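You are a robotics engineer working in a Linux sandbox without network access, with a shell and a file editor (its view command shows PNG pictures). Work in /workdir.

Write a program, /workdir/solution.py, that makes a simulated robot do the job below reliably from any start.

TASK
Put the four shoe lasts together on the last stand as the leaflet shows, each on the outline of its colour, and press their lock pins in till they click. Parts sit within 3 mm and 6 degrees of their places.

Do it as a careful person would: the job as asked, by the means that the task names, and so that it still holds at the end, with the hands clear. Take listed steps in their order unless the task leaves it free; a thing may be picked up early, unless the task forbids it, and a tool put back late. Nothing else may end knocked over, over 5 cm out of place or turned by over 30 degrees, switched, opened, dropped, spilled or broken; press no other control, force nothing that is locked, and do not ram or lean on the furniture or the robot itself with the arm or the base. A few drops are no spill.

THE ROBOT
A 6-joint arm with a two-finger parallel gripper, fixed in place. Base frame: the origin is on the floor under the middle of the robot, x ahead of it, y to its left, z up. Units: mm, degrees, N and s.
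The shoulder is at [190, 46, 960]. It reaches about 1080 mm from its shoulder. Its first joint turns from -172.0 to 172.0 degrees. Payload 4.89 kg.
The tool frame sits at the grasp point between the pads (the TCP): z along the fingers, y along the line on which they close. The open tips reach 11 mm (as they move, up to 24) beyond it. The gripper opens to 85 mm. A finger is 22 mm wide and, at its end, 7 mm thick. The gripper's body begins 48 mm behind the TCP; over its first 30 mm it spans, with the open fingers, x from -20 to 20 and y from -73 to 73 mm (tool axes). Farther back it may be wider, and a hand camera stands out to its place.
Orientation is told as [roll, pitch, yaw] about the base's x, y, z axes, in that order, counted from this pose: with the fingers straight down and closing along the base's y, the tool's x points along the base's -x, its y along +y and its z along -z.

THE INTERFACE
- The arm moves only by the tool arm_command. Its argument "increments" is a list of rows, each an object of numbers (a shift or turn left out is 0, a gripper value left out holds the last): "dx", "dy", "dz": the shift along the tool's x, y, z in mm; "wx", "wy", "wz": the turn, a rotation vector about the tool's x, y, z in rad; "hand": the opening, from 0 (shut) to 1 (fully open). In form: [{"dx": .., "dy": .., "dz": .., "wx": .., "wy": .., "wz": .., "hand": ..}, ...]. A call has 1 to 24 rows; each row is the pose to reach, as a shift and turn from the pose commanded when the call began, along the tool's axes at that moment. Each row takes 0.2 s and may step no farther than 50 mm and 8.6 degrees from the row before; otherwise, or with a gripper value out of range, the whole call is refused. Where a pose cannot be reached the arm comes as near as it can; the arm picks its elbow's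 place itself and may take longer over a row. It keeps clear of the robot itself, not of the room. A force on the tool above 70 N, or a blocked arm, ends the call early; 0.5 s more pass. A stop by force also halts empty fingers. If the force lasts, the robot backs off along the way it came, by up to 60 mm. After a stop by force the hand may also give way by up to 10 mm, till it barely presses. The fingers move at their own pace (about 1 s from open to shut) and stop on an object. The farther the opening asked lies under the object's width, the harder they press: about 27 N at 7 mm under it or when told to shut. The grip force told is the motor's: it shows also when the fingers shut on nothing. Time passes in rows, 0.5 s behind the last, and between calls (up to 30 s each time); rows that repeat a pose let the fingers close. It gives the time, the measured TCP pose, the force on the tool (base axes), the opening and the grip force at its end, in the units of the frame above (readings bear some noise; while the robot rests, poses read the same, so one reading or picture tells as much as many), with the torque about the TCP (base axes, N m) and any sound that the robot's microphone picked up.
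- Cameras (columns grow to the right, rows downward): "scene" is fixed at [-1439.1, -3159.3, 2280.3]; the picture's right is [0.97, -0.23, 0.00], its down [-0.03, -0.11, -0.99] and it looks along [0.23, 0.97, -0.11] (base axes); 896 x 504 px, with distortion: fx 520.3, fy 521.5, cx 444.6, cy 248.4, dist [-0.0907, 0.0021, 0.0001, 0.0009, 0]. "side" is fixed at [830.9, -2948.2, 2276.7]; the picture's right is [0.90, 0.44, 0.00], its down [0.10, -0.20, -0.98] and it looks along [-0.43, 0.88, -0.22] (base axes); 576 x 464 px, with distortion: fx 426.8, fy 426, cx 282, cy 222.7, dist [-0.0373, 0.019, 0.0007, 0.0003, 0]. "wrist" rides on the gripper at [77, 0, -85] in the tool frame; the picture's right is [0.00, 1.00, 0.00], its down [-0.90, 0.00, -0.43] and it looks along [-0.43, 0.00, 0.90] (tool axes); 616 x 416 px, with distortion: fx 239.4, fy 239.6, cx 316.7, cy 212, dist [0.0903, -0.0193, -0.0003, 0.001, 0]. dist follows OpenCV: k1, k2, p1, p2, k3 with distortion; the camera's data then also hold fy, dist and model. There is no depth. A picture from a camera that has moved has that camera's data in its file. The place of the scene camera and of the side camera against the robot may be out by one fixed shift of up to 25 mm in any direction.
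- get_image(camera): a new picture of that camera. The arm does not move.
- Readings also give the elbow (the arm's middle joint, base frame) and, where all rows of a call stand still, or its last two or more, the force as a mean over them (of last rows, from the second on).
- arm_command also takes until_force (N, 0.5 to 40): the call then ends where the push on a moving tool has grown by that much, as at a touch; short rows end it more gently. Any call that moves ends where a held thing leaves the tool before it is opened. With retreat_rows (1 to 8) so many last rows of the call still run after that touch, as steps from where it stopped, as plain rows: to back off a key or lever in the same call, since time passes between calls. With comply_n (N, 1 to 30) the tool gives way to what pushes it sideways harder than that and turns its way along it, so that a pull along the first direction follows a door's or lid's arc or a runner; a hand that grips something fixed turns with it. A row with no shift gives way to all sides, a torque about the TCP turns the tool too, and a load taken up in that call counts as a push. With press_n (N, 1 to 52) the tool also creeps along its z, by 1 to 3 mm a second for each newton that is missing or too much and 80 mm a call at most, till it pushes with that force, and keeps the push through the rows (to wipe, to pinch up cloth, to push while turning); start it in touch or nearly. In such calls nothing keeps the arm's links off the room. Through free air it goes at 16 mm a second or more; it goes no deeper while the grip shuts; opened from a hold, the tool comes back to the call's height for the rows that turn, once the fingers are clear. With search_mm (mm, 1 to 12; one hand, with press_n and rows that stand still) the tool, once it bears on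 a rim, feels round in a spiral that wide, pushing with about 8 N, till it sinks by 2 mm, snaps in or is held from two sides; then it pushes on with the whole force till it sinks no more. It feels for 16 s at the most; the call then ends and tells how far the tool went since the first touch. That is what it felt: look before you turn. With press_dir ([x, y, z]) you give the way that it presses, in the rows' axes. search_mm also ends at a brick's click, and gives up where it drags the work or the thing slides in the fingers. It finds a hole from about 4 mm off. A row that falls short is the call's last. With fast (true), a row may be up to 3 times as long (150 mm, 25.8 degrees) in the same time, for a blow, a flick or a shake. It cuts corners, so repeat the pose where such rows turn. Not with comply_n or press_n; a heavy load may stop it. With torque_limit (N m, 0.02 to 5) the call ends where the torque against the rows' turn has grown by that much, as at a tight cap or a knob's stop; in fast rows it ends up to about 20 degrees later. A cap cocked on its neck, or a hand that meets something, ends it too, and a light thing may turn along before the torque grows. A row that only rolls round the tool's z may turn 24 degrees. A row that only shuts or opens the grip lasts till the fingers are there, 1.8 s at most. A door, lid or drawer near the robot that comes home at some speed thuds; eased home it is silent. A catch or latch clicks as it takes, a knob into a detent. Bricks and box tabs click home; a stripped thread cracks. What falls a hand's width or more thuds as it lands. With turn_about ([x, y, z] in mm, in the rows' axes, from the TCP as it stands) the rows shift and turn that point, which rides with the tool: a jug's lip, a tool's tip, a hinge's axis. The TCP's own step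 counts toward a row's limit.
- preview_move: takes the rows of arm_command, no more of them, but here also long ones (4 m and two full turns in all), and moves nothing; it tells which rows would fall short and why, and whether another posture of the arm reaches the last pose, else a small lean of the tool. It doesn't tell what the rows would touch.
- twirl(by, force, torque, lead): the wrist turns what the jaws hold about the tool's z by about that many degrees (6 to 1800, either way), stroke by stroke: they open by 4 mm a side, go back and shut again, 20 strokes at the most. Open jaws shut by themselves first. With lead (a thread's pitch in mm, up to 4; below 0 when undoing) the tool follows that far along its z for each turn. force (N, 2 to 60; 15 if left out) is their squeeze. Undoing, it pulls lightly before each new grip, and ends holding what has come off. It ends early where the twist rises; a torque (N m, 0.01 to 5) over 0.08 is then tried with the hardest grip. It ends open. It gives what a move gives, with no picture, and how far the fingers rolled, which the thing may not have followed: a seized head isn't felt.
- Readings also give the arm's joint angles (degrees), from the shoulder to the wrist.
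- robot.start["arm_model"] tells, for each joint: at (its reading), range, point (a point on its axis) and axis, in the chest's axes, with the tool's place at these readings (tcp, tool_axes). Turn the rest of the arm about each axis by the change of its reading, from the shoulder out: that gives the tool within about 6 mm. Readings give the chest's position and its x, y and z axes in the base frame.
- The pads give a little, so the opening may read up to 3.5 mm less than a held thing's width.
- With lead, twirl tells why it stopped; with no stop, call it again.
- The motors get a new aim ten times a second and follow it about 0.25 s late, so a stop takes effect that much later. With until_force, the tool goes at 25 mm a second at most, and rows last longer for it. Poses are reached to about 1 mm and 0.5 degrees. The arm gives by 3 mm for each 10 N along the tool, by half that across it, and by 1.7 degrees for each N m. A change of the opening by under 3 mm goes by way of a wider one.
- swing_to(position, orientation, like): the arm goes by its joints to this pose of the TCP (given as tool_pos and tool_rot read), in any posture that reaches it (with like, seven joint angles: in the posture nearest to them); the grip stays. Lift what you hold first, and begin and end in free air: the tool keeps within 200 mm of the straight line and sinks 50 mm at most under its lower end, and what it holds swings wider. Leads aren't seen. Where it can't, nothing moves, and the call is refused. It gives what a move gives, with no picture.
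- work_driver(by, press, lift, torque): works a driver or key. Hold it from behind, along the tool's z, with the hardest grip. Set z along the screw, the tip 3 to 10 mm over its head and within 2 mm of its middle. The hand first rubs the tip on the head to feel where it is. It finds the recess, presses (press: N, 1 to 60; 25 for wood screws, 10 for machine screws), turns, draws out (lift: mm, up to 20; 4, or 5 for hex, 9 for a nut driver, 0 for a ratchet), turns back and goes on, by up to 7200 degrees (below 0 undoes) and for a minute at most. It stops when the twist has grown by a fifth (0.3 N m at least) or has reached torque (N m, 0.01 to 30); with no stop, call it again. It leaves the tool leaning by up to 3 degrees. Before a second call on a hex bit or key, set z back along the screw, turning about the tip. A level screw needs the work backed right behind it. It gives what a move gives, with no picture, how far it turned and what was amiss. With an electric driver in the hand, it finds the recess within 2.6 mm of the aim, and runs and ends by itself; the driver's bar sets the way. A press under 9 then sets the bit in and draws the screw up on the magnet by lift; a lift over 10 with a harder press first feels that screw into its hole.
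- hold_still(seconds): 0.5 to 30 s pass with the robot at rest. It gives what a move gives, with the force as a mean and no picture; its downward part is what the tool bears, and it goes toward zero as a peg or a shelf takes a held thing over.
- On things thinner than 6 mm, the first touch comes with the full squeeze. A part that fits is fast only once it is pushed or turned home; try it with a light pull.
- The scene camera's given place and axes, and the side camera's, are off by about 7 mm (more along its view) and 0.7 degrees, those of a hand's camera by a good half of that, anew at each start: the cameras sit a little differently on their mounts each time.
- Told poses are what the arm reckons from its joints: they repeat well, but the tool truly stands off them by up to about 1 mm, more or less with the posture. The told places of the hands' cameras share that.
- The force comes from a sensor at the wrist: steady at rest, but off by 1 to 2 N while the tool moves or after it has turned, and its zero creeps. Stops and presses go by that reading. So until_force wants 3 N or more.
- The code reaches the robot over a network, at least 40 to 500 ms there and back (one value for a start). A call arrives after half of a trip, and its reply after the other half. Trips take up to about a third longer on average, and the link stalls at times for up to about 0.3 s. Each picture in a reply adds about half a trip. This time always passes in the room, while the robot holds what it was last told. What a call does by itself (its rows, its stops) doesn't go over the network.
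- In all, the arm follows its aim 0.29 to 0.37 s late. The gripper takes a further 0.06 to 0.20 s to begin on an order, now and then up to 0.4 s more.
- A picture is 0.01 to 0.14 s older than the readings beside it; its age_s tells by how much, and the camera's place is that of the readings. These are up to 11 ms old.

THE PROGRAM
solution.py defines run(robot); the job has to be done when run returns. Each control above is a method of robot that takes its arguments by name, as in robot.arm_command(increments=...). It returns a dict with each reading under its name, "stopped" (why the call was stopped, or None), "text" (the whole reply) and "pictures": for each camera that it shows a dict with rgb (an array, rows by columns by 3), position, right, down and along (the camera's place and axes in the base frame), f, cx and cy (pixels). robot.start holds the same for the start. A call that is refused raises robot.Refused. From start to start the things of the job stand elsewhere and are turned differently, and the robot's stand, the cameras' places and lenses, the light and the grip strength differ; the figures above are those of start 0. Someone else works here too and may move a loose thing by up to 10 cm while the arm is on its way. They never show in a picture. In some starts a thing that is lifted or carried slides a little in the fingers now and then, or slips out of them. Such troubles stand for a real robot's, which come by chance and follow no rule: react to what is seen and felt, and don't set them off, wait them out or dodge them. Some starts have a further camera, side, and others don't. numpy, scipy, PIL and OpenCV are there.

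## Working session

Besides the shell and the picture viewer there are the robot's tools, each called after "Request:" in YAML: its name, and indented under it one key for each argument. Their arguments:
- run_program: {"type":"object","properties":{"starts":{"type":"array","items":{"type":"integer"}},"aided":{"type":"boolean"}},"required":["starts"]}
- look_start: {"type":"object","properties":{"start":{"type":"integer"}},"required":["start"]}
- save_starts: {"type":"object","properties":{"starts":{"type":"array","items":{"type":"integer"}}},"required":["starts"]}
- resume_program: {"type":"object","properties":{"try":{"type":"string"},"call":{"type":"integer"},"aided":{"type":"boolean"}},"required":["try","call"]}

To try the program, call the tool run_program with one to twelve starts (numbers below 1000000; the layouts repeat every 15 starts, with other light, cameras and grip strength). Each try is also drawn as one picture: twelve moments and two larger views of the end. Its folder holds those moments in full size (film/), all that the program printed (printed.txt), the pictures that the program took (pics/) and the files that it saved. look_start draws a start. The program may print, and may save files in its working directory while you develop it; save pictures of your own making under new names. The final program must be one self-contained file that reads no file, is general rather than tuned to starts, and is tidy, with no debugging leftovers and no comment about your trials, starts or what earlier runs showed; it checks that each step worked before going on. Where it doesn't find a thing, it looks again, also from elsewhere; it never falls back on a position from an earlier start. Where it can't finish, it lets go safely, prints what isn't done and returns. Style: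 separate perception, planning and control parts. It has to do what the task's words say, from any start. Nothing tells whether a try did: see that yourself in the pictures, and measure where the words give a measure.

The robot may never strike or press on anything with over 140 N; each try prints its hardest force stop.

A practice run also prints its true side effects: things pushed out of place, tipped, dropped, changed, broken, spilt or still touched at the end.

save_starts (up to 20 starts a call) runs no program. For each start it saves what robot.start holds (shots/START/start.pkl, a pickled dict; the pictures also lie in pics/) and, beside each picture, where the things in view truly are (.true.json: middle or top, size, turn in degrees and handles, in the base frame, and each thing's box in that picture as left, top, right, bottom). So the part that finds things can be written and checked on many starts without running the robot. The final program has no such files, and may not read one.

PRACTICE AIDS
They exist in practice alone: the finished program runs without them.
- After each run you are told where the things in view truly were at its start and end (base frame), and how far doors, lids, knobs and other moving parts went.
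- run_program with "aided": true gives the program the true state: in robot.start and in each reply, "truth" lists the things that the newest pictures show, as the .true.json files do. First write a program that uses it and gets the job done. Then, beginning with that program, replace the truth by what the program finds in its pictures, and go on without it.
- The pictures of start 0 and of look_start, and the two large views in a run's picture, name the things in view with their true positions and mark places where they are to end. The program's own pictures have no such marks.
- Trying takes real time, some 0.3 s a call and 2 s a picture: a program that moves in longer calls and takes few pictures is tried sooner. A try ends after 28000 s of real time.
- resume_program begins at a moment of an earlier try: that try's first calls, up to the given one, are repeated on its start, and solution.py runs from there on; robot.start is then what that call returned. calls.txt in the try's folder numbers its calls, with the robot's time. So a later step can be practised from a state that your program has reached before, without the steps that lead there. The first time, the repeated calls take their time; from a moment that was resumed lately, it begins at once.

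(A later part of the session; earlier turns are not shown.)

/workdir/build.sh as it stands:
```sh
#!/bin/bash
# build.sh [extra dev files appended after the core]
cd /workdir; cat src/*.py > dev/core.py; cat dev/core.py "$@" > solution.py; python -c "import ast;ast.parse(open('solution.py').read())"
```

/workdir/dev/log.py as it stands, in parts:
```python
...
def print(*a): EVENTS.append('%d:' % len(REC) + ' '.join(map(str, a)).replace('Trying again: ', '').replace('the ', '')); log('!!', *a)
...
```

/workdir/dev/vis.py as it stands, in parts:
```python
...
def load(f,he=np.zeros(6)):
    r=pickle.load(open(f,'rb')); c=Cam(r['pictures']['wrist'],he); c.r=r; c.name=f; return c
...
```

```bash
cd /workdir; cat src/20_models.py src/30_view.py
```

```text
# ======================================================================================
# Models
# ======================================================================================
# A last part's frame lies under the middle of its joint face: x to the toe, z up. A pin's
# frame lies at its tip. The stand's frame lies on its top, amid the four joint faces.

COLOURS = ("green", "yellow", "blue", "orange")
KINDS = ("heel", "forepart", "instep")
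STAGES = KINDS + ("pin",)
PART_COUNT = len(STAGES) * len(COLOURS)
HUE = {"green": 165, "yellow": 53, "blue": 216, "orange": 25, "wood": 33}
HUE_SPREAD = {"green": 20, "yellow": 15, "blue": 16, "orange": 13, "wood": 12}
FLOOR_COLOUR = "green"
SCALE = {"green": 134 / 150, "yellow": 142 / 150, "blue": 1.0, "orange": 158 / 150}
PLACE_Y = {"green": -132.0, "yellow": -44.0, "blue": 44.0, "orange": 132.0}

STAND_BOX = ((-55, -184, -12), (124, 184, 0))
BOLTS = np.array([(x, y, 1.0) for x in (-47, 116) for y in (-176, 176)])
# The stand is bolted to the bench. Walls run behind the bench and along its green end;
# beyond the orange end of this stretch lies other work.
BENCH_BOX = ((-432, -622, -60), (270, 600, -12))
BLOCK_BOX = ((-20, -110, 0), (20, 110, 18))
CONES_BOX = ((-40, -147, 0), (17, 147, 68))  # round the flat tops of the four lasts
LEAFLET = np.array([(x, y, z) for x, z in ((98, 0), (-44, 266), (-98, 0)) for y in (-211, 211)], float)
LEAFLET_PAGE = frame((96.5, 0, 2), rotation(y=62) @ rotation(z=90))
LEAFLET_PICTURES = [[(58, 101), (195, 101), (195, 34), (58, 34)],
                    [(-92, 66), (-59, 102), (44, 65), (15, 33)],
                    [(-192, 204), (-172, 227), (-102, 202), (-120, 181)]]
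OUTLINE = [
    (104.3, 1.7), (103.8, 8.5), (100.1, 15.7), (89.3, 22.2), (70.6, 25.9), (49.4, 26.5),
    (30.3, 24.9), (14.2, 22.5), (-0.8, 20.4), (-16.9, 18.0), (-31.7, 14.1), (-41.1, 8.3),
    (-44.3, 1.7), (-43.2, -5.1), (-36.8, -11.7), (-22.9, -16.7), (-5.5, -19.8), (11.9, -22.1),
    (30.3, -24.9), (51.8, -26.1), (71.3, -22.9), (85.9, -17.6), (96.6, -11.6), (102.2, -5.0)]

# Level sections of the 150 mm last: height, length, Bezier weights of the half width.
SECTIONS = {
    "heel": [
        (0, 38.56, 15.34, 14.43, 13.70, 16.28), (3, 41.72, 18.39, 17.28, 16.81, 20.00),
        (9, 44.22, 20.36, 19.07, 18.36, 22.70), (18, 44.97, 20.98, 19.73, 19.19, 23.68),
        (30, 42.59, 19.25, 18.98, 18.82, 23.62), (43, 40.59, 16.49, 17.46, 17.30, 22.95),
        (56, 38.50, 13.31, 14.89, 14.44, 20.42), (68, 37.42, 11.84, 14.10, 13.67, 19.39)],
    "forepart": [
        (0, 103.23, 14.78, 15.76, 24.57, 33.50, 25.04, 39.29),
        (2, 105.35, 17.59, 18.92, 27.50, 35.81, 27.12, 42.91),
        (6, 105.55, 19.82, 21.09, 29.02, 36.71, 28.30, 44.53),
        (11, 103.60, 20.64, 22.25, 29.01, 35.98, 28.35, 44.14),
        (16, 93.97, 20.92, 22.46, 27.33, 33.71, 26.90, 41.52),
        (19.5, 84.39, 21.02, 23.03, 24.81, 31.38, 25.52, 38.20),
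        (22, 76.05, 20.63, 22.46, 23.44, 29.55, 23.77, 35.73)],
    "instep": [
        (0, 74.68, 20.30, 24.41, 25.21, 32.42), (4, 63.72, 19.94, 22.16, 23.01, 28.68),
        (10, 49.44, 18.72, 19.76, 20.18, 24.67), (18, 34.91, 17.06, 17.31, 17.18, 20.73),
        (27, 24.30, 14.89, 14.63, 14.17, 17.26), (37, 17.54, 12.74, 12.28, 11.40, 14.28),
        (46, 15.21, 11.71, 11.89, 10.54, 13.23)]}
LEVELS = {"heel": (0, 1, 3, 6, 10, 15, 22, 30, 38, 46, 54, 61, 68),
          "forepart": (0, 1, 2.5, 5, 8, 11, 14, 16, 18, 20, 21, 22),
          "instep": (0, 2, 5, 9, 13, 18, 23, 28, 33, 38, 42, 46)}
TOE_SWING = CubicSpline([0, 45, 62, 80, 106], [0, 0.04, 0.6, 2.2, 4.05], bc_type="natural")
TONGUE_DEPTH, TONGUE_ROOT, TONGUE_TIP = 8.07, 4.06, 6.82
KEY_BOX = ((-35, -4, 0), (-15, 4, 8))  # stands up from the stand into each heel
GROOVE_BOX = ((-8.5, -7, 0), (0, 7, 68))
PIN_HOLE = np.array([-16.7, 0.0, 68.0])
PIN_SHANK, PIN_LENGTH, PIN_RADIUS, SHANK_RADIUS = 21.0, 31.0, 12.5, 4.6
ENTRY = {"heel": 8.0, "forepart": 68.0, "instep": 46.0, "pin": PIN_SHANK}  # length of the guided way

FULL_GAP = 85.0
CAMERA_ON_TOOL = frame((76.8, 0.0, -84.6), rotation(z=90) @ rotation(x=-25.5))


def lofted(lower, upper):
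    """Close points on the wall between two rings."""
    rings = np.stack([lower, upper])
    rings = np.concatenate([np.linspace(a, b, int(length(b - a).max() / 1.5) + 1, endpoint=False, axis=1)
                            for a, b in zip(rings.swapaxes(0, 1), np.roll(rings, -1, 1).swapaxes(0, 1))], 1)
    return np.linspace(*rings, int(length(upper - lower).max() / 1.2) + 2).reshape(-1, 3)


class Shape:
    """A solid made of convex pieces, each a set of indices into the points."""

    def __init__(self, rings, extra=None):
        ends = np.cumsum([0] + [len(ring) for ring in rings])
        self.pieces = [np.arange(a, b) for a, b in zip(ends, ends[2:])]
        self.points = np.vstack(rings)
        if extra is not None:
            self.pieces.append(len(self.points) + np.arange(len(extra)))
            self.points = np.vstack([self.points, extra])
        volumes = [ConvexHull(self.points[piece], qhull_options="QJ").volume for piece in self.pieces]
        middles = [centroid(self.points[piece]) for piece in self.pieces]
        self.centre = np.average(middles, axis=0, weights=volumes)
        self.hull = self.points[ConvexHull(self.points).vertices]
        self.skin = np.vstack([lofted(*pair) for pair in zip(rings, rings[1:])])
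        if extra is not None:
            self.skin = np.vstack([self.skin, filled(extra, 2.0)])

    def settled(self, up):
        """The direction in the shape that points up once it has toppled to rest from this one."""
        for stride in (0.12, 0.03, 0.008):
            while True:
                options = np.vstack([up, unit(circle(stride, 1.0, 72)) @ rotation(*least_turn(UP, up)).T])
                heights = ((self.centre - self.hull) @ options.T).max(0)
                if heights.min() > heights[0] - 1e-3:
                    break
                up = options[heights.argmin()]
        return up

    @cached_property
    def fallen_ways(self):
        """The upward directions in which it can rest, other than standing."""
        ways = [UP]
        for start in sphere_directions(60):
            up = self.settled(start)
            if min(angle_between(up, way) for way in ways) > 15:
                ways.append(up)
        return ways[1:]


def last_part_shape(kind, scale):
    table = np.array(SECTIONS[kind], float)
    angle = np.linspace(-np.pi / 2, np.pi / 2, 41)
    along, degree = np.cos(angle), table.shape[1] - 3
    bezier = np.array([comb(degree, k) * along ** k * (1 - along) ** (degree - k)
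                       for k in range(degree + 1)])
    section_at = CubicSpline(table[:, 0], table[:, 1:], bc_type="natural")
    rings = []
    for z in LEVELS[kind]:
        section = section_at(z)
        x, y = section[0] * along, section[1:] @ bezier * np.sin(angle)
        x, y = (-x, y) if kind == "heel" else (x, y + TOE_SWING(x))
        rings.append(np.c_[scale * x, scale * y, np.full(len(x), float(z))])
    if kind == "heel":
        return Shape(rings)
    tongue = [(x, side * y, z) for z, bevel in ((0, 1), (1, 0), (LEVELS[kind][-1], 0))
              for x, y in ((0, TONGUE_ROOT - bevel), (bevel - TONGUE_DEPTH, TONGUE_TIP - 1.4 * bevel))
              for side in (-1, 1)]
    return Shape(rings, np.array(tongue, float))


def pin_shape():
    profile = [(SHANK_RADIUS - 1, 0), (SHANK_RADIUS, 1), (SHANK_RADIUS, PIN_SHANK - 0.1),
               (PIN_RADIUS, PIN_SHANK), (PIN_RADIUS, PIN_LENGTH - 1.2), (PIN_RADIUS - 1.2, PIN_LENGTH)]
    return Shape([circle(radius, z) for radius, z in profile])


SHAPES = {(kind, colour): last_part_shape(kind, SCALE[colour])
          for kind in KINDS for colour in COLOURS}
SHAPES["pin", None] = pin_shape()


def outline_points(colour, count):
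    """Evenly spread points of a painted outline, in the stand's frame."""
    curve = CubicSpline(np.linspace(0, 1, len(OUTLINE) + 1), OUTLINE + OUTLINE[:1], bc_type="periodic")
    fine = np.linspace(0, 1, 400)
    way = np.r_[0, np.cumsum(length(np.diff(curve(fine), axis=0)))]
    flat = curve(np.interp(np.linspace(0, way[-1], count, endpoint=False), way, fine))
    return np.c_[flat * SCALE[colour] + [0, PLACE_Y[colour]], np.zeros(count)]


OUTLINES = {colour: outline_points(colour, 120) for colour in COLOURS}


@dataclass(eq=False)
class Part:
    kind: str
    colour: object
    pose: np.ndarray
    placed: bool = False  # it is on the guided way into its place
    home: bool = False  # it has been felt or heard to reach the end of that way

    @property
    def name(self):
        return f"{self.colour or 'lock'} {self.kind}"

    @property
    def shape(self):
        return SHAPES[self.kind, self.colour]

    @property
    def centre(self):
        return apply(self.pose, self.shape.centre)

    @property
    def points(self):
        return apply(self.pose, self.shape.points)

    def at(self, pose):
        return Part(self.kind, self.colour, pose, self.placed, self.home)

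    def offset(self, pose):
        """How far, at most, any point of the part is from where this pose would have it."""
        points = UP * [[0], [PIN_LENGTH]] if self.kind == "pin" else self.shape.hull
        return length(apply(pose, points) - apply(self.pose, points)).max()


def finger_reach(gap):
    """How far the finger tips stand beyond the TCP at this opening."""
    return np.sqrt(57.5 ** 2 - (gap / 2 - 5.7) ** 2) - 33.1


def finger_solids(gap):
    """Corner points, in the tool frame, of the convex pads and links of both fingers."""
    tip, inner = finger_reach(gap), gap / 2
    driver = (rotation(z=46 * (1 - gap / FULL_GAP)) @ [31.5, -4.1, 0])[:2] + [30.6, -83.5]
    knuckle, outer, root, crank = (circle(6.5, 0, 8)[:, :2] + joint for joint in (
        (inner + 7.5, tip - 44.5), (inner + 25.5, tip - 51), (13.2, -77.5), driver))
    pad = np.array([(0, 0), (7, 0), (13, -20), (14, -38), (0, -38)]) + [inner, tip]
    plates = [(pad, 11), (np.vstack([knuckle, outer, [(inner + 13, tip - 27)]]), 9),
              (np.vstack([knuckle, root]), 19.5), (np.vstack([outer, crank]), 13.5)]
    return [np.array([(x, side * y, z) for y, z in plate for x in (-half, half)])
            for plate, half in plates for side in (-1, 1)]


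PALM = box_corners((-31, -22, -80), (31, 22, -61))
BODY_BOXES = [((-20, -40, -78), (20, 40, -48)), ((-40, -48, -190), (40, 48, -72)),
              ((-66, -26, -150), (-38, 26, -88)), ((38, -20, -135), (100, 20, -76))]


class Scene:
    """What is known of the bench: the stand, the leaflet, the pin block and the parts."""

    def __init__(self, stand):
        self.stand, self.leaflet, self.block, self.parts = stand, None, None, []
        self.mirages = []  # places at which something else was taken for a pin

    def local(self, points):
        return apply(inverse(self.stand), points)

    def ground(self, point):
        """The height of the bench, the stand or the pin block under a point."""
        local = self.local(point)
        height = STAND_BOX[1][2] if within(local, STAND_BOX) else BENCH_BOX[1][2]
        if self.block is not None and within(apply(inverse(self.block), point), BLOCK_BOX):
            height += BLOCK_BOX[1][2]
        return apply(self.stand, (*local[:2], height))[2]

    def floors(self, point, radius):
        """The heights of the ground round a point, from the lowest up."""
        return sorted({self.ground(spot) for spot in point + np.vstack([UP, circle(radius, 0, 12)])})

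    def place(self, kind, colour):
        """The pose in which a part of this colour's last belongs."""
        offset = {"instep": UP * LEVELS["forepart"][-1], "pin": PIN_HOLE - UP * PIN_SHANK}
        return self.stand @ frame(offset.get(kind, 0) + np.array([0, PLACE_Y[colour], 0]))

    def nearest_colour(self, part):
        """The last to which a part belongs or, for a pin, to which it is nearest."""
        return part.colour or min(COLOURS, key=lambda colour: abs(self.local(part.centre)[1] - PLACE_Y[colour]))

    def nearest_place(self, part):
        return self.place(part.kind, self.nearest_colour(part))

    def part(self, kind, colour):
        return next((part for part in self.parts if (part.kind, part.colour) == (kind, colour)), None)

    def occupant(self, kind, colour):
        """The part that has been fitted in this place, or None."""
        return next((part for part in self.parts
                     if part.placed and part.kind == kind and self.nearest_colour(part) == colour), None)

    def awaits(self, kind, colour):
        """Whether a place is empty and all that has to go before it in its last is there."""
        before = STAGES[:STAGES.index(kind)]
        return self.occupant(kind, colour) is None and all(self.occupant(other, colour) for other in before)

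    def is_covered(self, part):
        """Whether a part that goes after this one has been fitted in its last."""
        return any(self.occupant(later, part.colour) for later in STAGES[STAGES.index(part.kind) + 1:])

    @property
    def complete(self):
        return len(self.parts) == PART_COUNT

    @property
    def pins(self):
        return [part for part in self.parts if part.kind == "pin"]

    def others(self, *parts):
        return [part for part in self.parts if part not in parts]


# ======================================================================================
# Perception: pictures
# ======================================================================================

def sample(image, pixels):
    """Interpolated values of an image at an array of rows of pixels."""
    pixels = pixels.astype(np.float32)
    return cv2.remap(image, pixels[..., 0], pixels[..., 1], cv2.INTER_LINEAR,
                     borderMode=cv2.BORDER_REPLICATE)


def fill_hull(mask, pixels, value=1):
    hull = cv2.convexHull(np.round(np.clip(pixels, -1e4, 1e4) * 16).astype(np.int32))
    cv2.fillConvexPoly(mask, hull, value, shift=4)


def grown(mask, pixels):
    disc = cv2.getStructuringElement(cv2.MORPH_ELLIPSE, (2 * pixels + 1, 2 * pixels + 1))
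    return cv2.dilate(mask.astype(np.uint8), disc) > 0


class View:
    """A picture of the wrist camera, with its lens, its true pose and its colours."""

    def __init__(self, picture, gap, mount_error):
        left, _, right = np.linalg.svd(np.c_[picture["right"], picture["down"], picture["along"]])
        self.told_pose = frame(picture["position"], left @ right)
        self.focus = np.array([picture["f"], picture.get("fy", picture["f"])])
        self.middle = np.array([picture["cx"], picture["cy"]])
        self.distortion = np.array(picture.get("dist", np.zeros(5)), float)
        self.tool = self.told_pose @ inverse(CAMERA_ON_TOOL)
        self.gap, self.rgb = gap, np.asarray(picture["rgb"])
        self.size = np.array(self.rgb.shape[1::-1])
        self._evidence = {}
        self._split_colours()
        self.set_mount_error(mount_error)

    def _split_colours(self):
        """Brightness and a two-channel chroma, with the camera's colour cast taken out."""
        rgb = self.rgb.astype(np.float32)
        some = rgb[::4, ::4].reshape(-1, 3)
        greys = some[(some.max(1) > 70) & (some.max(1) < 248) & (np.ptp(some, axis=1) < 0.4 * some.max(1))]
        if len(greys) > 200:
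            rgb /= np.median(greys / greys.mean(1, keepdims=True), axis=0)
        self.grey = rgb.mean(2)
        self.chroma = rgb @ np.array([[1, 0], [-0.5, 0.866], [-0.5, -0.866]], np.float32)

    def set_mount_error(self, mount_error):
        self.pose = self.told_pose @ mount_error
        self.eye = self.pose[:3, 3]
        solids = finger_solids(self.gap) + [PALM]
        self.hand = np.any([self.cover(apply(self.tool, solid)) for solid in solids], axis=0)

    def depth(self, points):
        return (points - self.eye) @ self.pose[:3, 2]

    def project(self, points):
        local = (points - self.eye) @ self.pose[:3, :3]
        depth = np.maximum(local[..., 2], 1.0)
        x, y = local[..., 0] / depth, local[..., 1] / depth
        k1, k2, p1, p2, k3 = self.distortion
        r2 = np.minimum(x * x + y * y, 3.0)
        gain = 1 + r2 * (k1 + r2 * (k2 + r2 * k3)) + 2 * np.clip(p1 * y + p2 * x, -0.1, 0.1)
        return np.stack([x * gain + p2 * r2, y * gain + p1 * r2], -1) * self.focus + self.middle

    def rays(self, pixels):
        bent = (np.reshape(pixels, (-1, 1, 2)) - self.middle) / self.focus
        flat = cv2.undistortPoints(bent, np.eye(3), self.distortion)[:, 0]
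        return np.c_[flat, np.ones(len(flat))] @ self.pose[:3, :3].T

    def on_level(self, pixels, z):
        """Where the pixels' rays meet a level plane; rays that miss it end far away."""
        rays = self.rays(pixels)
        return self.eye + rays * ((z - self.eye[2]) / np.minimum(rays[:, 2:], -1e-3))

    def shows(self, pixels, hidden=None, border=2):
        """Which pixels lie in the picture, and neither behind the hand nor in a mask."""
        inside = ((pixels >= border) & (pixels <= self.size - 1 - border)).all(-1)
        at = np.round(np.clip(pixels, 0, self.size - 1)).astype(int)
        blocked = self.hand if hidden is None else self.hand | hidden
        return inside & ~blocked[at[..., 1], at[..., 0]]

    def sees(self, points, hidden=None, border=2):
        return self.shows(self.project(points), hidden, border) & (self.depth(points) > 30)

    def tint(self, colour, pixels=None):
        """The chroma along a colour's hue and across it, everywhere or at some pixels."""
        chroma = self.chroma if pixels is None else sample(self.chroma, pixels)
        turned = chroma @ rotation(z=HUE[colour])[:2, :2].astype(np.float32)
        return turned[..., 0], turned[..., 1]

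    def colour_mask(self, colour):
        along, across = (cv2.blur(channel, (3, 3)) for channel in self.tint(colour))
        strong = (0.13 * self.grey < along) & (along < 0.68 * self.grey) if colour == "wood" \
            else along > 10 + 0.22 * self.grey
        return strong & (np.abs(across) < np.tan(np.radians(HUE_SPREAD[colour])) * along)

    def evidence(self, colour):
        """The pixels that plainly have a colour, and those that plainly lack it."""
        if colour not in self._evidence:
            along, across = (cv2.blur(channel, (3, 3)) for channel in self.tint(colour))
            unlike = (along < 0.1 * self.grey) | (np.abs(across) > 0.7 * along + 4)
            self._evidence[colour] = self.colour_mask(colour), unlike & (self.grey > 45)
        return self._evidence[colour]

    @cached_property
    def glare(self):
        """The pixels so bright that a colour may be washed out."""
        return cv2.blur(self.rgb, (3, 3)).max(2) > 225

    @cached_property
    def coloured(self):
        """The pixels well inside anything that has a last's colour."""
        return ~grown(~np.any([self.evidence(colour)[0] for colour in COLOURS], axis=0), 2)

    @cached_property
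    def edge_field(self):
        """Each pixel's edge as a vector of at most 1 that points along twice its normal's angle."""
        shade = np.log(cv2.GaussianBlur(self.grey, (0, 0), 0.7) + 25)
        dx, dy = (cv2.Scharr(shade, cv2.CV_32F, *order) / 32 for order in ((1, 0), (0, 1)))
        power = dx * dx + dy * dy
        floor = 0.02 ** 2 + 0.5 * cv2.GaussianBlur(power, (0, 0), 2.0)
        return np.dstack([dx * dx - dy * dy, 2 * dx * dy]) / (power + floor)[..., None]

    def cover(self, corners):
        """The pixels that the convex hull of some points covers."""
        mask = np.zeros(self.grey.shape, np.uint8)
        points = np.linspace(corners[:, None], corners[None], 2 + 100 // len(corners)).reshape(-1, 3)
        points = points[self.depth(points) > 15]
        if len(points) > 2:
            fill_hull(mask, self.project(points))
        return mask > 0

    def silhouette(self, *parts):
        mask = np.zeros(self.grey.shape, np.uint8)
        for part in parts:
            points = part.points
            if self.depth(points).min() > 10:
                pixels = self.project(points)
                for piece in part.shape.pieces:
                    fill_hull(mask, pixels[piece])
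        return mask > 0

    def edge_rows(self, points, normals, pivot):
        """How far edge points move along their normals, in pixels, for each unit of a step."""
        moved = self.project(points + 0.01 * np.eye(3)[:, None]) - self.project(points)
        by_shift = (moved * normals).sum(-1).T / 0.01
        return np.c_[by_shift, np.radians(np.cross(points - pivot, by_shift))]


def profile_pixels(pixels, normals, offsets):
    return pixels[:, None] + normals[:, None] * offsets[:, None]


def peak_offsets(values, offsets, margin, half_width, floor, allowed=True):
    """Index and refined offset of each row's highest value, away from the row's ends."""
    index = (values * allowed)[:, margin:-margin].argmax(1) + margin
    around = index[:, None] + np.arange(-half_width, half_width + 1)
    near = np.take_along_axis(values, around, 1)
    weight = np.maximum(near - floor * near[:, half_width, None], 0) + 1e-9
    return index, (weight * offsets[around]).sum(1) / weight.sum(1)


def stiffness_of(freedom, axes):
    """The weight matrix of a pose that may shift and turn by so much along and about these axes."""
    both = np.kron(np.eye(2), axes)
    return both @ np.diag(0.3 / np.asarray(freedom, float) ** 2) @ both.T


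def normal_equations(rows, misses, tolerance):
    """Least-squares terms in which misses far beyond the tolerance count little."""
    weighted = rows / (1 + (misses / tolerance) ** 2)[:, None]
    return weighted.T @ rows, weighted.T @ misses
```

```bash
cd /workdir; cat > dev/unused.py <<'E'
import ast,re,collections
src=open('/workdir/dev/core.py').read(); t=ast.parse(src)
uses=collections.Counter()
for n in ast.walk(t):
    if isinstance(n,ast.Name) and isinstance(n.ctx,ast.Load): uses[n.id]+=1
    if isinstance(n,ast.Attribute) and isinstance(n.ctx,ast.Load): uses[n.attr]+=1
for n in ast.walk(t):
    names=[]
    if isinstance(n,(ast.FunctionDef,ast.ClassDef)): names=[n.name]
    elif isinstance(n,(ast.Import,ast.ImportFrom)): names=[a.asname or a.name for a in n.names]
    elif isinstance(n,ast.Name) and isinstance(n.ctx,ast.Store): names=[n.id]
    elif isinstance(n,ast.Attribute) and isinstance(n.ctx,ast.Store): names=[n.attr]
    for x in names:
        if not uses[x] and not x.startswith('__') and x!='_': print('unused',x,n.lineno)
    if isinstance(n,ast.FunctionDef):
        loads={m.id for m in ast.walk(n) if isinstance(m,ast.Name) and isinstance(m.ctx,ast.Load)}
        for a in n.args.args:
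            if a.arg not in loads and a.arg!='self': print('unused arg',n.name,a.arg)
        for m in ast.walk(n):
            if isinstance(m,ast.Name) and isinstance(m.ctx,ast.Store) and m.id not in loads and m.id!='_': print('unused local',n.name,m.id)
print('longest',max(map(len,src.splitlines())),'lines',len(src.splitlines()))
E
python dev/unused.py; grep -n -i -E "start [0-9]|trial|run [0-9]|truth|debug|open\(" dev/core.py
```

```text
unused arg rim_likeness _
unused run 2530
longest 118 lines 2538
```

```bash
cd /workdir; ./build.sh; cp solution.py dev/final_v1.py; md5sum solution.py
```

```text
581c10eb8dd94a80752d27bf0d6c2385  solution.py
```

Request:
run_program:
  starts: [300,301,302,303,304,305,306,307]
  aided: false

```text
start 300: the program ran to its end; ended at 1038 s after 498 calls; force stops 0; side effects: none; picture: runs/026_start300/film.png
truly, at the start (base frame, mm): green last heel middle [884.0, 290.0, 774.0], turned 178.0 degrees; green last forepart middle [594.0, -535.0, 751.0], turned 121.0 degrees; green instep block middle [805.0, 155.0, 763.0], turned -59.0 degrees; yellow last heel middle [799.0, -341.0, 774.0], turned 138.0 degrees; yellow last forepart middle [681.0, 216.0, 751.0], turned -90.0 degrees; yellow instep block middle [519.0, -346.0, 763.0], turned -148.0 degrees; blue last heel middle [510.0, 345.0, 774.0], turned 143.0 degrees; blue last forepart middle [739.0, -486.0, 751.0], turned -19.0 degrees; blue instep block middle [777.0, 247.0, 763.0], turned -16.0 degrees; orange last heel middle [604.0, -350.0, 774.0], turned 100.0 degrees; orange last forepart middle [535.0, 168.0, 751.0], turned -173.0 degrees; orange instep block middle [919.0, -505.0, 763.0], turned -118.0 degrees; lock pin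 middle [574.0, -435.0, 755.0], turned -104.0 degrees; filter hood middle [625.0, -720.0, 751.0], turned 0.0 degrees
truly, at the end (base frame, mm): green last heel middle [735.0, 48.0, 786.0], turned 180.0 degrees; green last forepart middle [671.0, 47.0, 763.0], turned 180.0 degrees; green instep block middle [685.0, 48.0, 797.0], turned 180.0 degrees; yellow last heel middle [736.0, -41.0, 786.0], turned 180.0 degrees; yellow last forepart middle [668.0, -41.0, 763.0], turned 180.0 degrees; yellow instep block middle [683.0, -41.0, 797.0], turned 180.0 degrees; blue last heel middle [737.0, -128.0, 786.0], turned -180.0 degrees; blue last forepart middle [666.0, -129.0, 763.0], turned -180.0 degrees; blue instep block middle [681.0, -128.0, 797.0], turned 180.0 degrees; orange last heel middle [739.0, -216.0, 786.0], turned 180.0 degrees; orange last forepart middle [663.0, -217.0, 763.0], turned 180.0 degrees; orange instep block middle [679.0, -216.0, 797.0], turned 180.0 degrees; lock pin middle [732.0, -41.0, 815.0], turned -110.0 degrees; lock pin middle [732.0, 48.0, 815.0], turned 25.0 degrees; lock pin middle [732.0, -128.0, 815.0], turned 166.0 degrees; lock pin middle [732.0, -216.0, 815.0], turned -59.0 degrees
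Trying again: the orange instep cannot be put down as it is held.
Done: four lasts are together on their outlines, and their pins have clicked.

start 301: the program ran to its end; ended at 1337 s after 622 calls; force stops 0; side effects: none; picture: runs/026_start301/film.png
truly, at the start (base frame, mm): green last heel middle [592.0, 277.0, 774.0], turned 151.0 degrees; green last forepart middle [369.0, -461.0, 751.0], turned 109.0 degrees; green instep block middle [734.0, 365.0, 763.0], turned 159.0 degrees; yellow last heel middle [685.0, -214.0, 774.0], turned 155.0 degrees; yellow last forepart middle [431.0, 152.0, 751.0], turned 133.0 degrees; yellow instep block middle [544.0, -372.0, 763.0], turned -176.0 degrees; blue last heel middle [678.0, -92.0, 774.0], turned -153.0 degrees; blue last forepart middle [486.0, -477.0, 751.0], turned 19.0 degrees; blue instep block middle [453.0, 298.0, 763.0], turned -118.0 degrees; orange last heel middle [842.0, -358.0, 774.0], turned 149.0 degrees; orange last forepart middle [584.0, 158.0, 751.0], turned -77.0 degrees; orange instep block middle [550.0, -616.0, 763.0], turned -11.0 degrees; lock pin middle [344.0, -375.0, 755.0], turned -5.0 degrees; lock pin middle [420.0, -228.0, 755.0], turned 26.0 degrees; lock pin middle [317.0, -116.0, 755.0], turned -33.0 degrees; lock pin middle [582.0, -437.0, 755.0], turned 8.0 degrees
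truly, at the end (base frame, mm): green last heel middle [585.0, -3.0, 786.0], turned 180.0 degrees; green last forepart middle [522.0, -3.0, 763.0], turned 180.0 degrees; green instep block middle [536.0, -3.0, 797.0], turned 180.0 degrees; yellow last heel middle [586.0, -91.0, 786.0], turned -180.0 degrees; yellow last forepart middle [519.0, -91.0, 763.0], turned 180.0 degrees; yellow instep block middle [533.0, -91.0, 797.0], turned 180.0 degrees; blue last heel middle [587.0, -179.0, 786.0], turned -180.0 degrees; blue last forepart middle [515.0, -179.0, 763.0], turned 180.0 degrees; blue instep block middle [532.0, -179.0, 797.0], turned 180.0 degrees; orange last heel middle [588.0, -267.0, 786.0], turned 180.0 degrees; orange last forepart middle [513.0, -267.0, 763.0], turned 180.0 degrees; orange instep block middle [530.0, -266.0, 797.0], turned 179.0 degrees; lock pin middle [582.0, -179.0, 815.0], turned 43.0 degrees; lock pin middle [582.0, -3.0, 815.0], turned 108.0 degrees; lock pin middle [582.0, -91.0, 815.0], turned 8.0 degrees; lock pin middle [582.0, -267.0, 815.0], turned 7.0 degrees
Trying again: something has been moved.
Trying again: the green forepart slipped out of the fingers.
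Trying again: the yellow instep slipped out of the fingers.
Trying again: something has been moved.
Trying again: the yellow instep slipped out of the fingers.
Trying again: the lock pin slipped out of the fingers.
Done: four lasts are together on their outlines, and their pins have clicked.

start 302: the program ran to its end; ended at 2120 s after 845 calls; force stops 0; side effects: sl pin on the floor; picture: runs/026_start302/film.png
truly, at the start (base frame, mm): green last heel middle [885.0, -8.0, 774.0], turned -32.0 degrees; green last forepart middle [620.0, -387.0, 751.0], turned -9.0 degrees; green instep block middle [583.0, 298.0, 763.0], turned 159.0 degrees; yellow last heel middle [740.0, -374.0, 774.0], turned 165.0 degrees; yellow last forepart middle [973.0, 200.0, 751.0], turned -76.0 degrees; yellow instep block middle [876.0, -203.0, 763.0], turned 106.0 degrees; blue last heel middle [817.0, 225.0, 774.0], turned 72.0 degrees; blue last forepart middle [570.0, -539.0, 751.0], turned 151.0 degrees; blue instep block middle [704.0, 264.0, 763.0], turned 77.0 degrees; orange last heel middle [851.0, -117.0, 774.0], turned 13.0 degrees; orange last forepart middle [627.0, 104.0, 751.0], turned -16.0 degrees; orange instep block middle [725.0, -634.0, 763.0], turned -67.0 degrees; lock pin middle [800.0, 95.0, 755.0], turned -49.0 degrees; lock pin middle [520.0, -164.0, 755.0], turned -179.0 degrees; lock pin middle [671.0, -327.0, 755.0], turned -173.0 degrees; pin block middle [570.0, -135.0, 749.0], turned -90.0 degrees
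truly, at the end (base frame, mm): green last heel middle [785.0, -3.0, 786.0], turned 180.0 degrees; green last forepart middle [721.0, -3.0, 763.0], turned 180.0 degrees; green instep block middle [735.0, -3.0, 797.0], turned -180.0 degrees; yellow last heel middle [786.0, -91.0, 786.0], turned -180.0 degrees; yellow last forepart middle [719.0, -91.0, 763.0], turned 179.0 degrees; yellow instep block middle [734.0, -91.0, 797.0], turned 180.0 degrees; blue last heel middle [787.0, -179.0, 786.0], turned 180.0 degrees; blue last forepart middle [716.0, -179.0, 763.0], turned 180.0 degrees; blue instep block middle [731.0, -179.0, 797.0], turned -180.0 degrees; orange last heel middle [788.0, -267.0, 786.0], turned -180.0 degrees; orange last forepart middle [712.0, -267.0, 763.0], turned -180.0 degrees; orange instep block middle [729.0, -266.0, 797.0], turned 180.0 degrees; lock pin middle [782.0, -3.0, 815.0], turned -50.0 degrees; lock pin middle [782.0, -179.0, 815.0], turned 177.0 degrees; lock pin middle [782.0, -267.0, 815.0], turned -24.0 degrees; pin block middle [570.0, -135.0, 749.0], turned -90.0 degrees
Trying again: the orange heel slipped out of the fingers.
Trying again: the grip on the orange forepart is not as planned.
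Trying again: the lock pin slipped out of the fingers.
Trying again: the lock pin slipped out of the fingers.
Not done, as a pin is missing or cannot be reached. Still to be fitted: yellow pin.

start 303: the program ran to its end; ended at 921 s after 429 calls; force stops 0; side effects: none; picture: runs/026_start303/film.png
truly, at the start (base frame, mm): green last heel middle [768.0, 50.0, 774.0], turned 12.0 degrees; green last forepart middle [339.0, -637.0, 751.0], turned -87.0 degrees; green instep block middle [864.0, -111.0, 763.0], turned -65.0 degrees; yellow last heel middle [536.0, -741.0, 774.0], turned -130.0 degrees; yellow last forepart middle [588.0, -59.0, 751.0], turned -148.0 degrees; yellow instep block middle [578.0, -661.0, 763.0], turned 150.0 degrees; blue last heel middle [895.0, -2.0, 774.0], turned -177.0 degrees; blue last forepart middle [278.0, -475.0, 751.0], turned 54.0 degrees; blue instep block middle [991.0, -122.0, 763.0], turned 52.0 degrees; orange last heel middle [438.0, -579.0, 774.0], turned -95.0 degrees; orange last forepart middle [734.0, -130.0, 751.0], turned -69.0 degrees; orange instep block middle [214.0, -684.0, 763.0], turned -127.0 degrees; lock pin middle [309.0, -334.0, 755.0], turned 50.0 degrees; lock pin middle [388.0, -196.0, 755.0], turned -37.0 degrees; lock pin middle [331.0, -398.0, 755.0], turned 36.0 degrees; lock pin middle [495.0, -232.0, 755.0], turned -8.0 degrees
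truly, at the end (base frame, mm): green last heel middle [694.0, -274.0, 786.0], turned 135.0 degrees; green last forepart middle [649.0, -230.0, 763.0], turned 135.0 degrees; green instep block middle [659.0, -239.0, 797.0], turned 135.0 degrees; yellow last heel middle [633.0, -338.0, 786.0], turned 135.0 degrees; yellow last forepart middle [585.0, -290.0, 763.0], turned 135.0 degrees; yellow instep block middle [595.0, -300.0, 797.0], turned 135.0 degrees; blue last heel middle [571.0, -400.0, 786.0], turned 135.0 degrees; blue last forepart middle [521.0, -350.0, 763.0], turned 135.0 degrees; blue instep block middle [532.0, -360.0, 797.0], turned 135.0 degrees; orange last heel middle [510.0, -464.0, 786.0], turned 135.0 degrees; orange last forepart middle [456.0, -411.0, 763.0], turned 135.0 degrees; orange instep block middle [468.0, -421.0, 797.0], turned 135.0 degrees; lock pin middle [505.0, -459.0, 815.0], turned 49.0 degrees; lock pin middle [568.0, -397.0, 815.0], turned -34.0 degrees; lock pin middle [692.0, -272.0, 815.0], turned 80.0 degrees; lock pin middle [630.0, -334.0, 815.0], turned -8.0 degrees
Trying again: the orange heel has turned in the fingers.
Trying again: the green heel slipped out of the fingers.
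Done: four lasts are together on their outlines, and their pins have clicked.

start 304: the program ran to its end; ended at 1228 s after 512 calls; force stops 0; side effects: none; picture: runs/026_start304/film.png
truly, at the start (base frame, mm): green last heel middle [844.0, 233.0, 774.0], turned -86.0 degrees; green last forepart middle [749.0, -279.0, 751.0], turned -141.0 degrees; green instep block middle [879.0, 127.0, 763.0], turned 81.0 degrees; yellow last heel middle [552.0, -240.0, 774.0], turned 66.0 degrees; yellow last forepart middle [943.0, 429.0, 751.0], turned 88.0 degrees; yellow instep block middle [809.0, -461.0, 763.0], turned -45.0 degrees; blue last heel middle [552.0, 451.0, 774.0], turned 106.0 degrees; blue last forepart middle [669.0, -437.0, 751.0], turned -79.0 degrees; blue instep block middle [847.0, 327.0, 763.0], turned 38.0 degrees; orange last heel middle [939.0, -233.0, 774.0], turned -111.0 degrees; orange last forepart middle [632.0, 305.0, 751.0], turned 178.0 degrees; orange instep block middle [1033.0, -254.0, 763.0], turned -119.0 degrees; lock pin middle [617.0, 96.0, 755.0], turned 49.0 degrees; lock pin middle [630.0, 193.0, 755.0], turned 25.0 degrees; lock pin middle [564.0, 175.0, 755.0], turned -147.0 degrees; lock pin middle [894.0, 41.0, 755.0], turned 137.0 degrees
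truly, at the end (base frame, mm): green last heel middle [785.0, 147.0, 786.0], turned -180.0 degrees; green last forepart middle [721.0, 147.0, 763.0], turned 180.0 degrees; green instep block middle [735.0, 147.0, 797.0], turned -180.0 degrees; yellow last heel middle [786.0, 60.0, 786.0], turned -180.0 degrees; yellow last forepart middle [719.0, 59.0, 763.0], turned -180.0 degrees; yellow instep block middle [733.0, 59.0, 797.0], turned -179.0 degrees; blue last heel middle [787.0, -29.0, 786.0], turned 180.0 degrees; blue last forepart middle [716.0, -29.0, 763.0], turned -180.0 degrees; blue instep block middle [731.0, -29.0, 797.0], turned -180.0 degrees; orange last heel middle [788.0, -117.0, 786.0], turned -180.0 degrees; orange last forepart middle [713.0, -118.0, 763.0], turned 180.0 degrees; orange instep block middle [730.0, -117.0, 797.0], turned 180.0 degrees; lock pin middle [782.0, -117.0, 815.0], turned -164.0 degrees; lock pin middle [782.0, 147.0, 815.0], turned 20.0 degrees; lock pin middle [782.0, 60.0, 815.0], turned -149.0 degrees; lock pin middle [782.0, -29.0, 815.0], turned 130.0 degrees
Trying again: the lock pin slipped out of the fingers.
Done: four lasts are together on their outlines, and their pins have clicked.

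start 305: the program ran to its end; ended at 843 s after 404 calls; force stops 0; side effects: none; picture: runs/026_start305/film.png
truly, at the start (base frame, mm): green last heel middle [603.0, 252.0, 774.0], turned -177.0 degrees; green last forepart middle [712.0, -467.0, 751.0], turned 162.0 degrees; green instep block middle [865.0, 204.0, 763.0], turned -135.0 degrees; yellow last heel middle [541.0, -251.0, 774.0], turned 64.0 degrees; yellow last forepart middle [699.0, 171.0, 751.0], turned -171.0 degrees; yellow instep block middle [594.0, -441.0, 763.0], turned -8.0 degrees; blue last heel middle [891.0, 80.0, 774.0], turned 59.0 degrees; blue last forepart middle [616.0, -633.0, 751.0], turned -46.0 degrees; blue instep block middle [925.0, 324.0, 763.0], turned 23.0 degrees; orange last heel middle [671.0, -369.0, 774.0], turned -6.0 degrees; orange last forepart middle [714.0, 406.0, 751.0], turned 144.0 degrees; orange instep block middle [848.0, -382.0, 763.0], turned -27.0 degrees; lock pin middle [856.0, 8.0, 755.0], turned 160.0 degrees; lock pin middle [782.0, 62.0, 755.0], turned -34.0 degrees; lock pin middle [533.0, 176.0, 755.0], turned -122.0 degrees; lock pin middle [608.0, -124.0, 756.0], turned -5.0 degrees
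truly, at the end (base frame, mm): green last heel middle [785.0, -3.0, 786.0], turned -180.0 degrees; green last forepart middle [721.0, -3.0, 763.0], turned 180.0 degrees; green instep block middle [735.0, -3.0, 797.0], turned -180.0 degrees; yellow last heel middle [786.0, -91.0, 786.0], turned 180.0 degrees; yellow last forepart middle [718.0, -91.0, 763.0], turned -180.0 degrees; yellow instep block middle [733.0, -91.0, 797.0], turned -180.0 degrees; blue last heel middle [787.0, -179.0, 786.0], turned -180.0 degrees; blue last forepart middle [716.0, -179.0, 763.0], turned 180.0 degrees; blue instep block middle [731.0, -179.0, 797.0], turned -180.0 degrees; orange last heel middle [788.0, -267.0, 786.0], turned 180.0 degrees; orange last forepart middle [712.0, -267.0, 763.0], turned 180.0 degrees; orange instep block middle [729.0, -267.0, 797.0], turned 180.0 degrees; lock pin middle [782.0, -3.0, 815.0], turned 158.0 degrees; lock pin middle [782.0, -267.0, 815.0], turned -84.0 degrees; lock pin middle [782.0, -179.0, 815.0], turned -166.0 degrees; lock pin middle [782.0, -91.0, 815.0], turned -9.0 degrees
Trying again: the yellow forepart slipped out of the fingers.
Done: four lasts are together on their outlines, and their pins have clicked.

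start 306: the program ran to its end; ended at 772 s after 386 calls; force stops 0; side effects: none; picture: runs/026_start306/film.png
truly, at the start (base frame, mm): green last heel middle [758.0, 232.0, 774.0], turned 93.0 degrees; green last forepart middle [808.0, -295.0, 751.0], turned -10.0 degrees; green instep block middle [851.0, 423.0, 763.0], turned -15.0 degrees; yellow last heel middle [801.0, -393.0, 774.0], turned -35.0 degrees; yellow last forepart middle [881.0, 173.0, 751.0], turned 152.0 degrees; yellow instep block middle [542.0, -390.0, 763.0], turned -96.0 degrees; blue last heel middle [685.0, 375.0, 774.0], turned 70.0 degrees; blue last forepart middle [780.0, -574.0, 751.0], turned 44.0 degrees; blue instep block middle [589.0, 374.0, 763.0], turned 90.0 degrees; orange last heel middle [872.0, -157.0, 774.0], turned 172.0 degrees; orange last forepart middle [661.0, 205.0, 751.0], turned -51.0 degrees; orange instep block middle [641.0, -427.0, 763.0], turned 30.0 degrees; lock pin middle [622.0, -327.0, 755.0], turned 22.0 degrees; lock pin middle [622.0, 50.0, 755.0], turned 43.0 degrees; lock pin middle [892.0, -9.0, 755.0], turned -81.0 degrees; lock pin middle [548.0, 64.0, 755.0], turned -40.0 degrees
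truly, at the end (base frame, mm): green last heel middle [785.0, 48.0, 786.0], turned -180.0 degrees; green last forepart middle [721.0, 47.0, 763.0], turned 180.0 degrees; green instep block middle [735.0, 47.0, 797.0], turned -180.0 degrees; yellow last heel middle [786.0, -40.0, 786.0], turned -180.0 degrees; yellow last forepart middle [719.0, -41.0, 763.0], turned 180.0 degrees; yellow instep block middle [733.0, -41.0, 797.0], turned -180.0 degrees; blue last heel middle [787.0, -128.0, 786.0], turned -180.0 degrees; blue last forepart middle [716.0, -129.0, 763.0], turned 180.0 degrees; blue instep block middle [732.0, -128.0, 797.0], turned -180.0 degrees; orange last heel middle [788.0, -216.0, 786.0], turned -179.0 degrees; orange last forepart middle [713.0, -217.0, 763.0], turned 180.0 degrees; orange instep block middle [729.0, -217.0, 797.0], turned -180.0 degrees; lock pin middle [782.0, -216.0, 815.0], turned 19.0 degrees; lock pin middle [782.0, 48.0, 815.0], turned 38.0 degrees; lock pin middle [782.0, -40.0, 815.0], turned -89.0 degrees; lock pin middle [782.0, -128.0, 815.0], turned -42.0 degrees
Done: four lasts are together on their outlines, and their pins have clicked.

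start 307: the program ran to its end; ended at 742 s after 386 calls; force stops 0; side effects: none; picture: runs/026_start307/film.png
truly, at the start (base frame, mm): green last heel middle [564.0, 200.0, 774.0], turned -74.0 degrees; green last forepart middle [571.0, -329.0, 751.0], turned -115.0 degrees; green instep block middle [960.0, 125.0, 763.0], turned -50.0 degrees; yellow last heel middle [941.0, -480.0, 774.0], turned -106.0 degrees; yellow last forepart middle [614.0, 357.0, 751.0], turned 41.0 degrees; yellow instep block middle [888.0, -583.0, 763.0], turned -82.0 degrees; blue last heel middle [801.0, 114.0, 774.0], turned -7.0 degrees; blue last forepart middle [655.0, -575.0, 751.0], turned -26.0 degrees; blue instep block middle [768.0, 317.0, 763.0], turned 122.0 degrees; orange last heel middle [706.0, -398.0, 774.0], turned 23.0 degrees; orange last forepart middle [584.0, 66.0, 751.0], turned 125.0 degrees; orange instep block middle [796.0, -502.0, 763.0], turned -9.0 degrees; lock pin middle [869.0, -59.0, 755.0], turned -63.0 degrees; lock pin middle [617.0, -138.0, 755.0], turned -176.0 degrees; lock pin middle [831.0, -396.0, 755.0], turned -93.0 degrees; lock pin middle [602.0, -458.0, 755.0], turned -84.0 degrees
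truly, at the end (base frame, mm): green last heel middle [785.0, -3.0, 786.0], turned -180.0 degrees; green last forepart middle [722.0, -4.0, 763.0], turned 180.0 degrees; green instep block middle [736.0, -3.0, 797.0], turned -180.0 degrees; yellow last heel middle [786.0, -91.0, 786.0], turned 180.0 degrees; yellow last forepart middle [719.0, -91.0, 763.0], turned -180.0 degrees; yellow instep block middle [733.0, -91.0, 797.0], turned -180.0 degrees; blue last heel middle [787.0, -179.0, 786.0], turned -180.0 degrees; blue last forepart middle [716.0, -179.0, 763.0], turned 180.0 degrees; blue instep block middle [731.0, -180.0, 797.0], turned -180.0 degrees; orange last heel middle [788.0, -267.0, 786.0], turned 180.0 degrees; orange last forepart middle [712.0, -267.0, 763.0], turned 180.0 degrees; orange instep block middle [729.0, -267.0, 797.0], turned -180.0 degrees; lock pin middle [782.0, -91.0, 815.0], turned -63.0 degrees; lock pin middle [782.0, -179.0, 815.0], turned -179.0 degrees; lock pin middle [782.0, -267.0, 815.0], turned -90.0 degrees; lock pin middle [782.0, -3.0, 815.0], turned -41.0 degrees
Done: four lasts are together on their outlines, and their pins have clicked.
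```

```bash
cd /workdir/runs/026_start302; ls; ls pics | wc -l; head -c 600 calls.txt; echo; cat printed.txt; ls pics | tail -3; ls film
```

```text
calls.txt
film
film.png
pics
printed.txt
solution.py
612
1 1.1 s arm_command
2 2.8 s arm_command
3 2.9 s get_image
4 6.1 s arm_command
5 6.2 s get_image
6 9.1 s arm_command
7 9.2 s get_image
8 13.9 s arm_command
9 14.0 s get_image
10 16.6 s arm_command
11 16.7 s get_image
12 21.3 s arm_command
13 21.3 s get_image
14 25.9 s arm_command
15 26.0 s get_image
16 28.6 s arm_command
17 28.7 s get_image
18 32.3 s arm_command
19 32.3 s get_image
20 36.6 s arm_command
21 36.7 s get_image
22 39.3 s arm_command
23 39.4 s get_image
24 43.6 s arm_command
25 43.6 s get_image
26 48.8 s arm_command
27 48.9 s get_image
28 53.1 s arm_command
29 53.2 s get_image
30 55.
Trying again: the orange heel slipped out of the fingers.
Trying again: the grip on the orange forepart is not as planned.
Trying again: the lock pin slipped out of the fingers.
Trying again: the lock pin slipped out of the fingers.
Not done, as a pin is missing or cannot be reached. Still to be fitted: yellow pin.
910_wrist.png
912_wrist.json
912_wrist.png
00_0s.png
01_56s.png
02_121s.png
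03_189s.png
04_298s.png
05_463s.png
06_753s.png
07_943s.png
08_1165s.png
09_1455s.png
10_1793s.png
11_2120s.png
```

View /workdir/runs/026_start302/film.png

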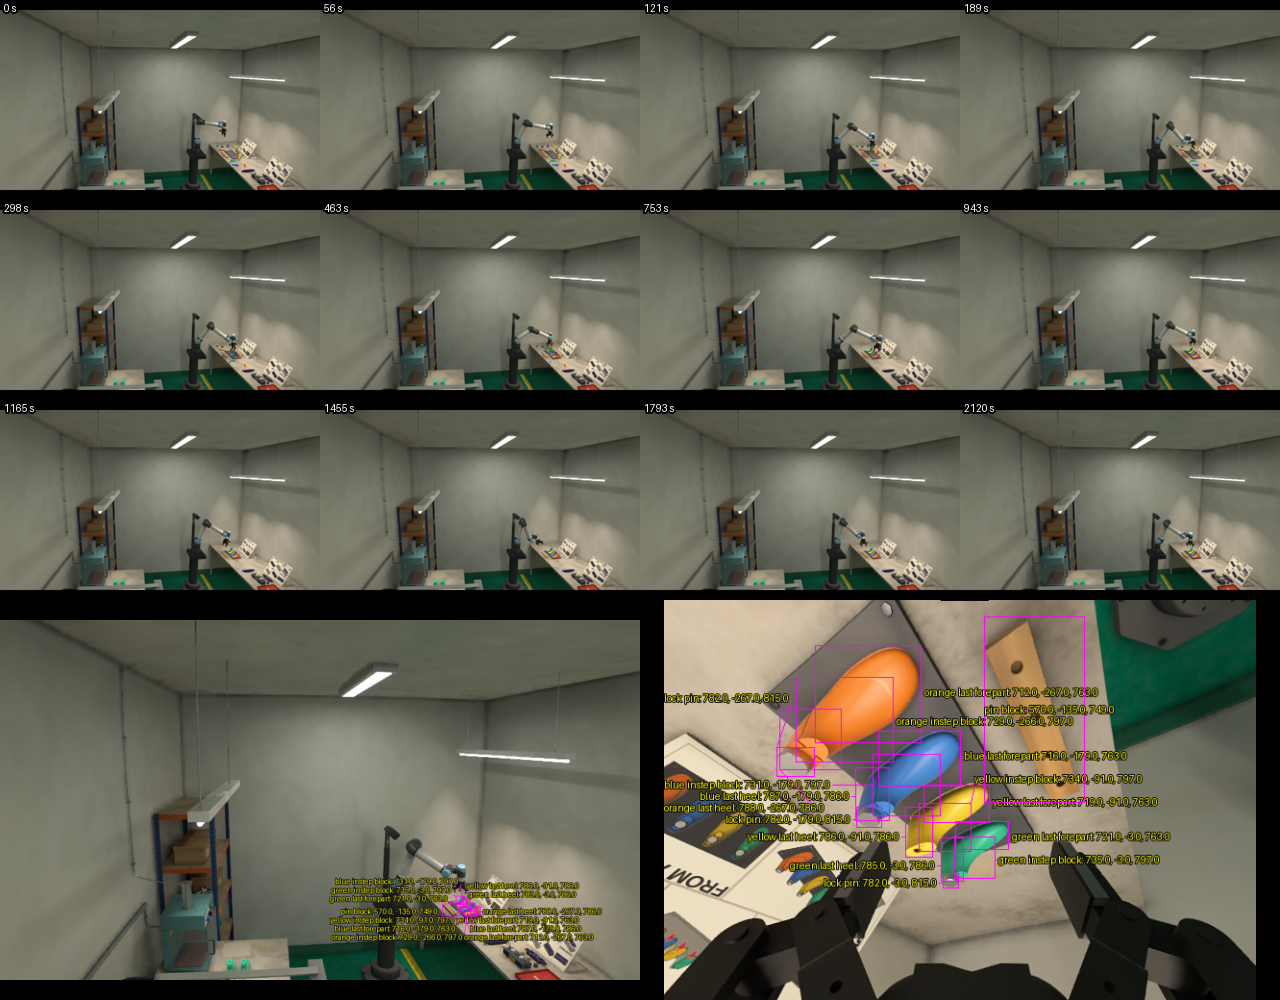

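```bash
cd /workdir/runs/026_start302; python - <<'E'
import json,glob,os
fs=sorted(glob.glob('pics/*_wrist.json'),key=lambda f:int(os.path.basename(f).split('_')[0]))
print(json.load(open(fs[5])).keys())
calls=[l.split() for l in open('calls.txt')]
gi=[c for c in calls if c[-1]=='get_image']
print(len(fs),len(gi))
for k,(f,c) in enumerate(zip(fs[-len(gi):],gi)):
    if 780<float(c[1])<1250:
        d=json.load(open(f)); print(k,os.path.basename(f)[:3],c[0],int(float(c[1])),[round(x) for x in d['position']],end=' | ')
E
```

```text
dict_keys(['position', 'right', 'down', 'along', 'f', 'cx', 'cy', 'fy', 'dist', 'model', 'age_s'])
304 303
108 447 398 780 [448, -233, 949] | 109 450 401 788 [603, -116, 957] | 110 453 403 802 [752, -259, 998] | 111 455 405 805 [605, -209, 930] | 112 457 407 811 [678, -413, 970] | 113 459 409 824 [787, -360, 985] | 114 461 411 827 [646, -289, 923] | 115 463 413 833 [821, -192, 958] | 116 466 415 845 [738, -166, 961] | 117 468 417 849 [616, -142, 908] | 118 470 419 854 [692, -296, 939] | 119 472 421 867 [892, -202, 1086] | 120 474 423 870 [681, -154, 999] | 121 476 425 876 [878, 31, 1046] | 122 478 427 881 [801, 181, 1097] | 123 480 429 889 [814, -325, 968] | 124 483 431 893 [704, -246, 997] | 125 486 434 900 [808, -109, 969] | 126 488 436 911 [1021, 102, 984] | 127 490 438 914 [919, 114, 981] | 128 493 441 922 [907, -27, 958] | 129 495 443 926 [758, -173, 1064] | 130 497 445 929 [603, -134, 1002] | 131 499 447 934 [755, -1, 1036] | 132 502 449 943 [736, 14, 997] | 133 504 451 946 [581, 8, 932] | 134 506 453 952 [720, -158, 969] | 135 508 455 967 [600, -296, 956] | 136 517 464 987 [862, -224, 970] | 137 521 467 994 [698, -278, 997] | 138 523 469 999 [809, -393, 969] | 139 525 471 1011 [692, -430, 945] | 140 527 473 1015 [575, -371, 917] | 141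 530 476 1023 [703, -293, 922] | 142 532 478 1025 [816, -265, 986] | 143 534 480 1028 [666, -219, 918] | 144 536 482 1034 [747, -422, 957] | 145 539 484 1047 [556, -284, 985] | 146 541 486 1050 [418, -206, 921] | 147 543 488 1056 [605, -119, 958] | 148 545 490 1073 [741, -170, 985] | 149 547 492 1076 [588, -137, 919] | 150 549 494 1082 [681, -332, 957] | 151 551 496 1094 [612, -198, 1086] | 152 553 498 1098 [408, -133, 998] | 153 556 500 1103 [631, 35, 1048] | 154 558 502 1106 [710, -252, 1097] | 155 560 504 1109 [708, -451, 1098] | 156 562 506 1113 [531, -450, 1098] | 157 564 508 1118 [531, 311, 1097] | 158 566 510 1122 [579, 183, 1098] | 159 568 512 1125 [579, -16, 1098] | 160 570 514 1133 [547, -155, 985] | 161 572 516 1137 [395, -109, 919] | 162 574 518 1142 [562, 17, 957] | 163 577 520 1165 [691, -35, 956] | 164 579 522 1169 [559, -4, 985] | 165 582 525 1176 [522, -171, 957] | 166 584 527 1194 [633, -367, 986] | 167 586 529 1197 [506, -299, 950] | 168 589 532 1203 [599, -199, 957] | 169 591 534 1211 [622, 97, 984] | 170 593 536 1215 [468, 68, 920] | 171 595 538 1220 [623, -76, 958] | 172 598 540 1239 [551, -62, 953] | 173 600 542 1242 [426, -46, 901] | 174 602 544 1248 [543, 75, 930] | 
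```

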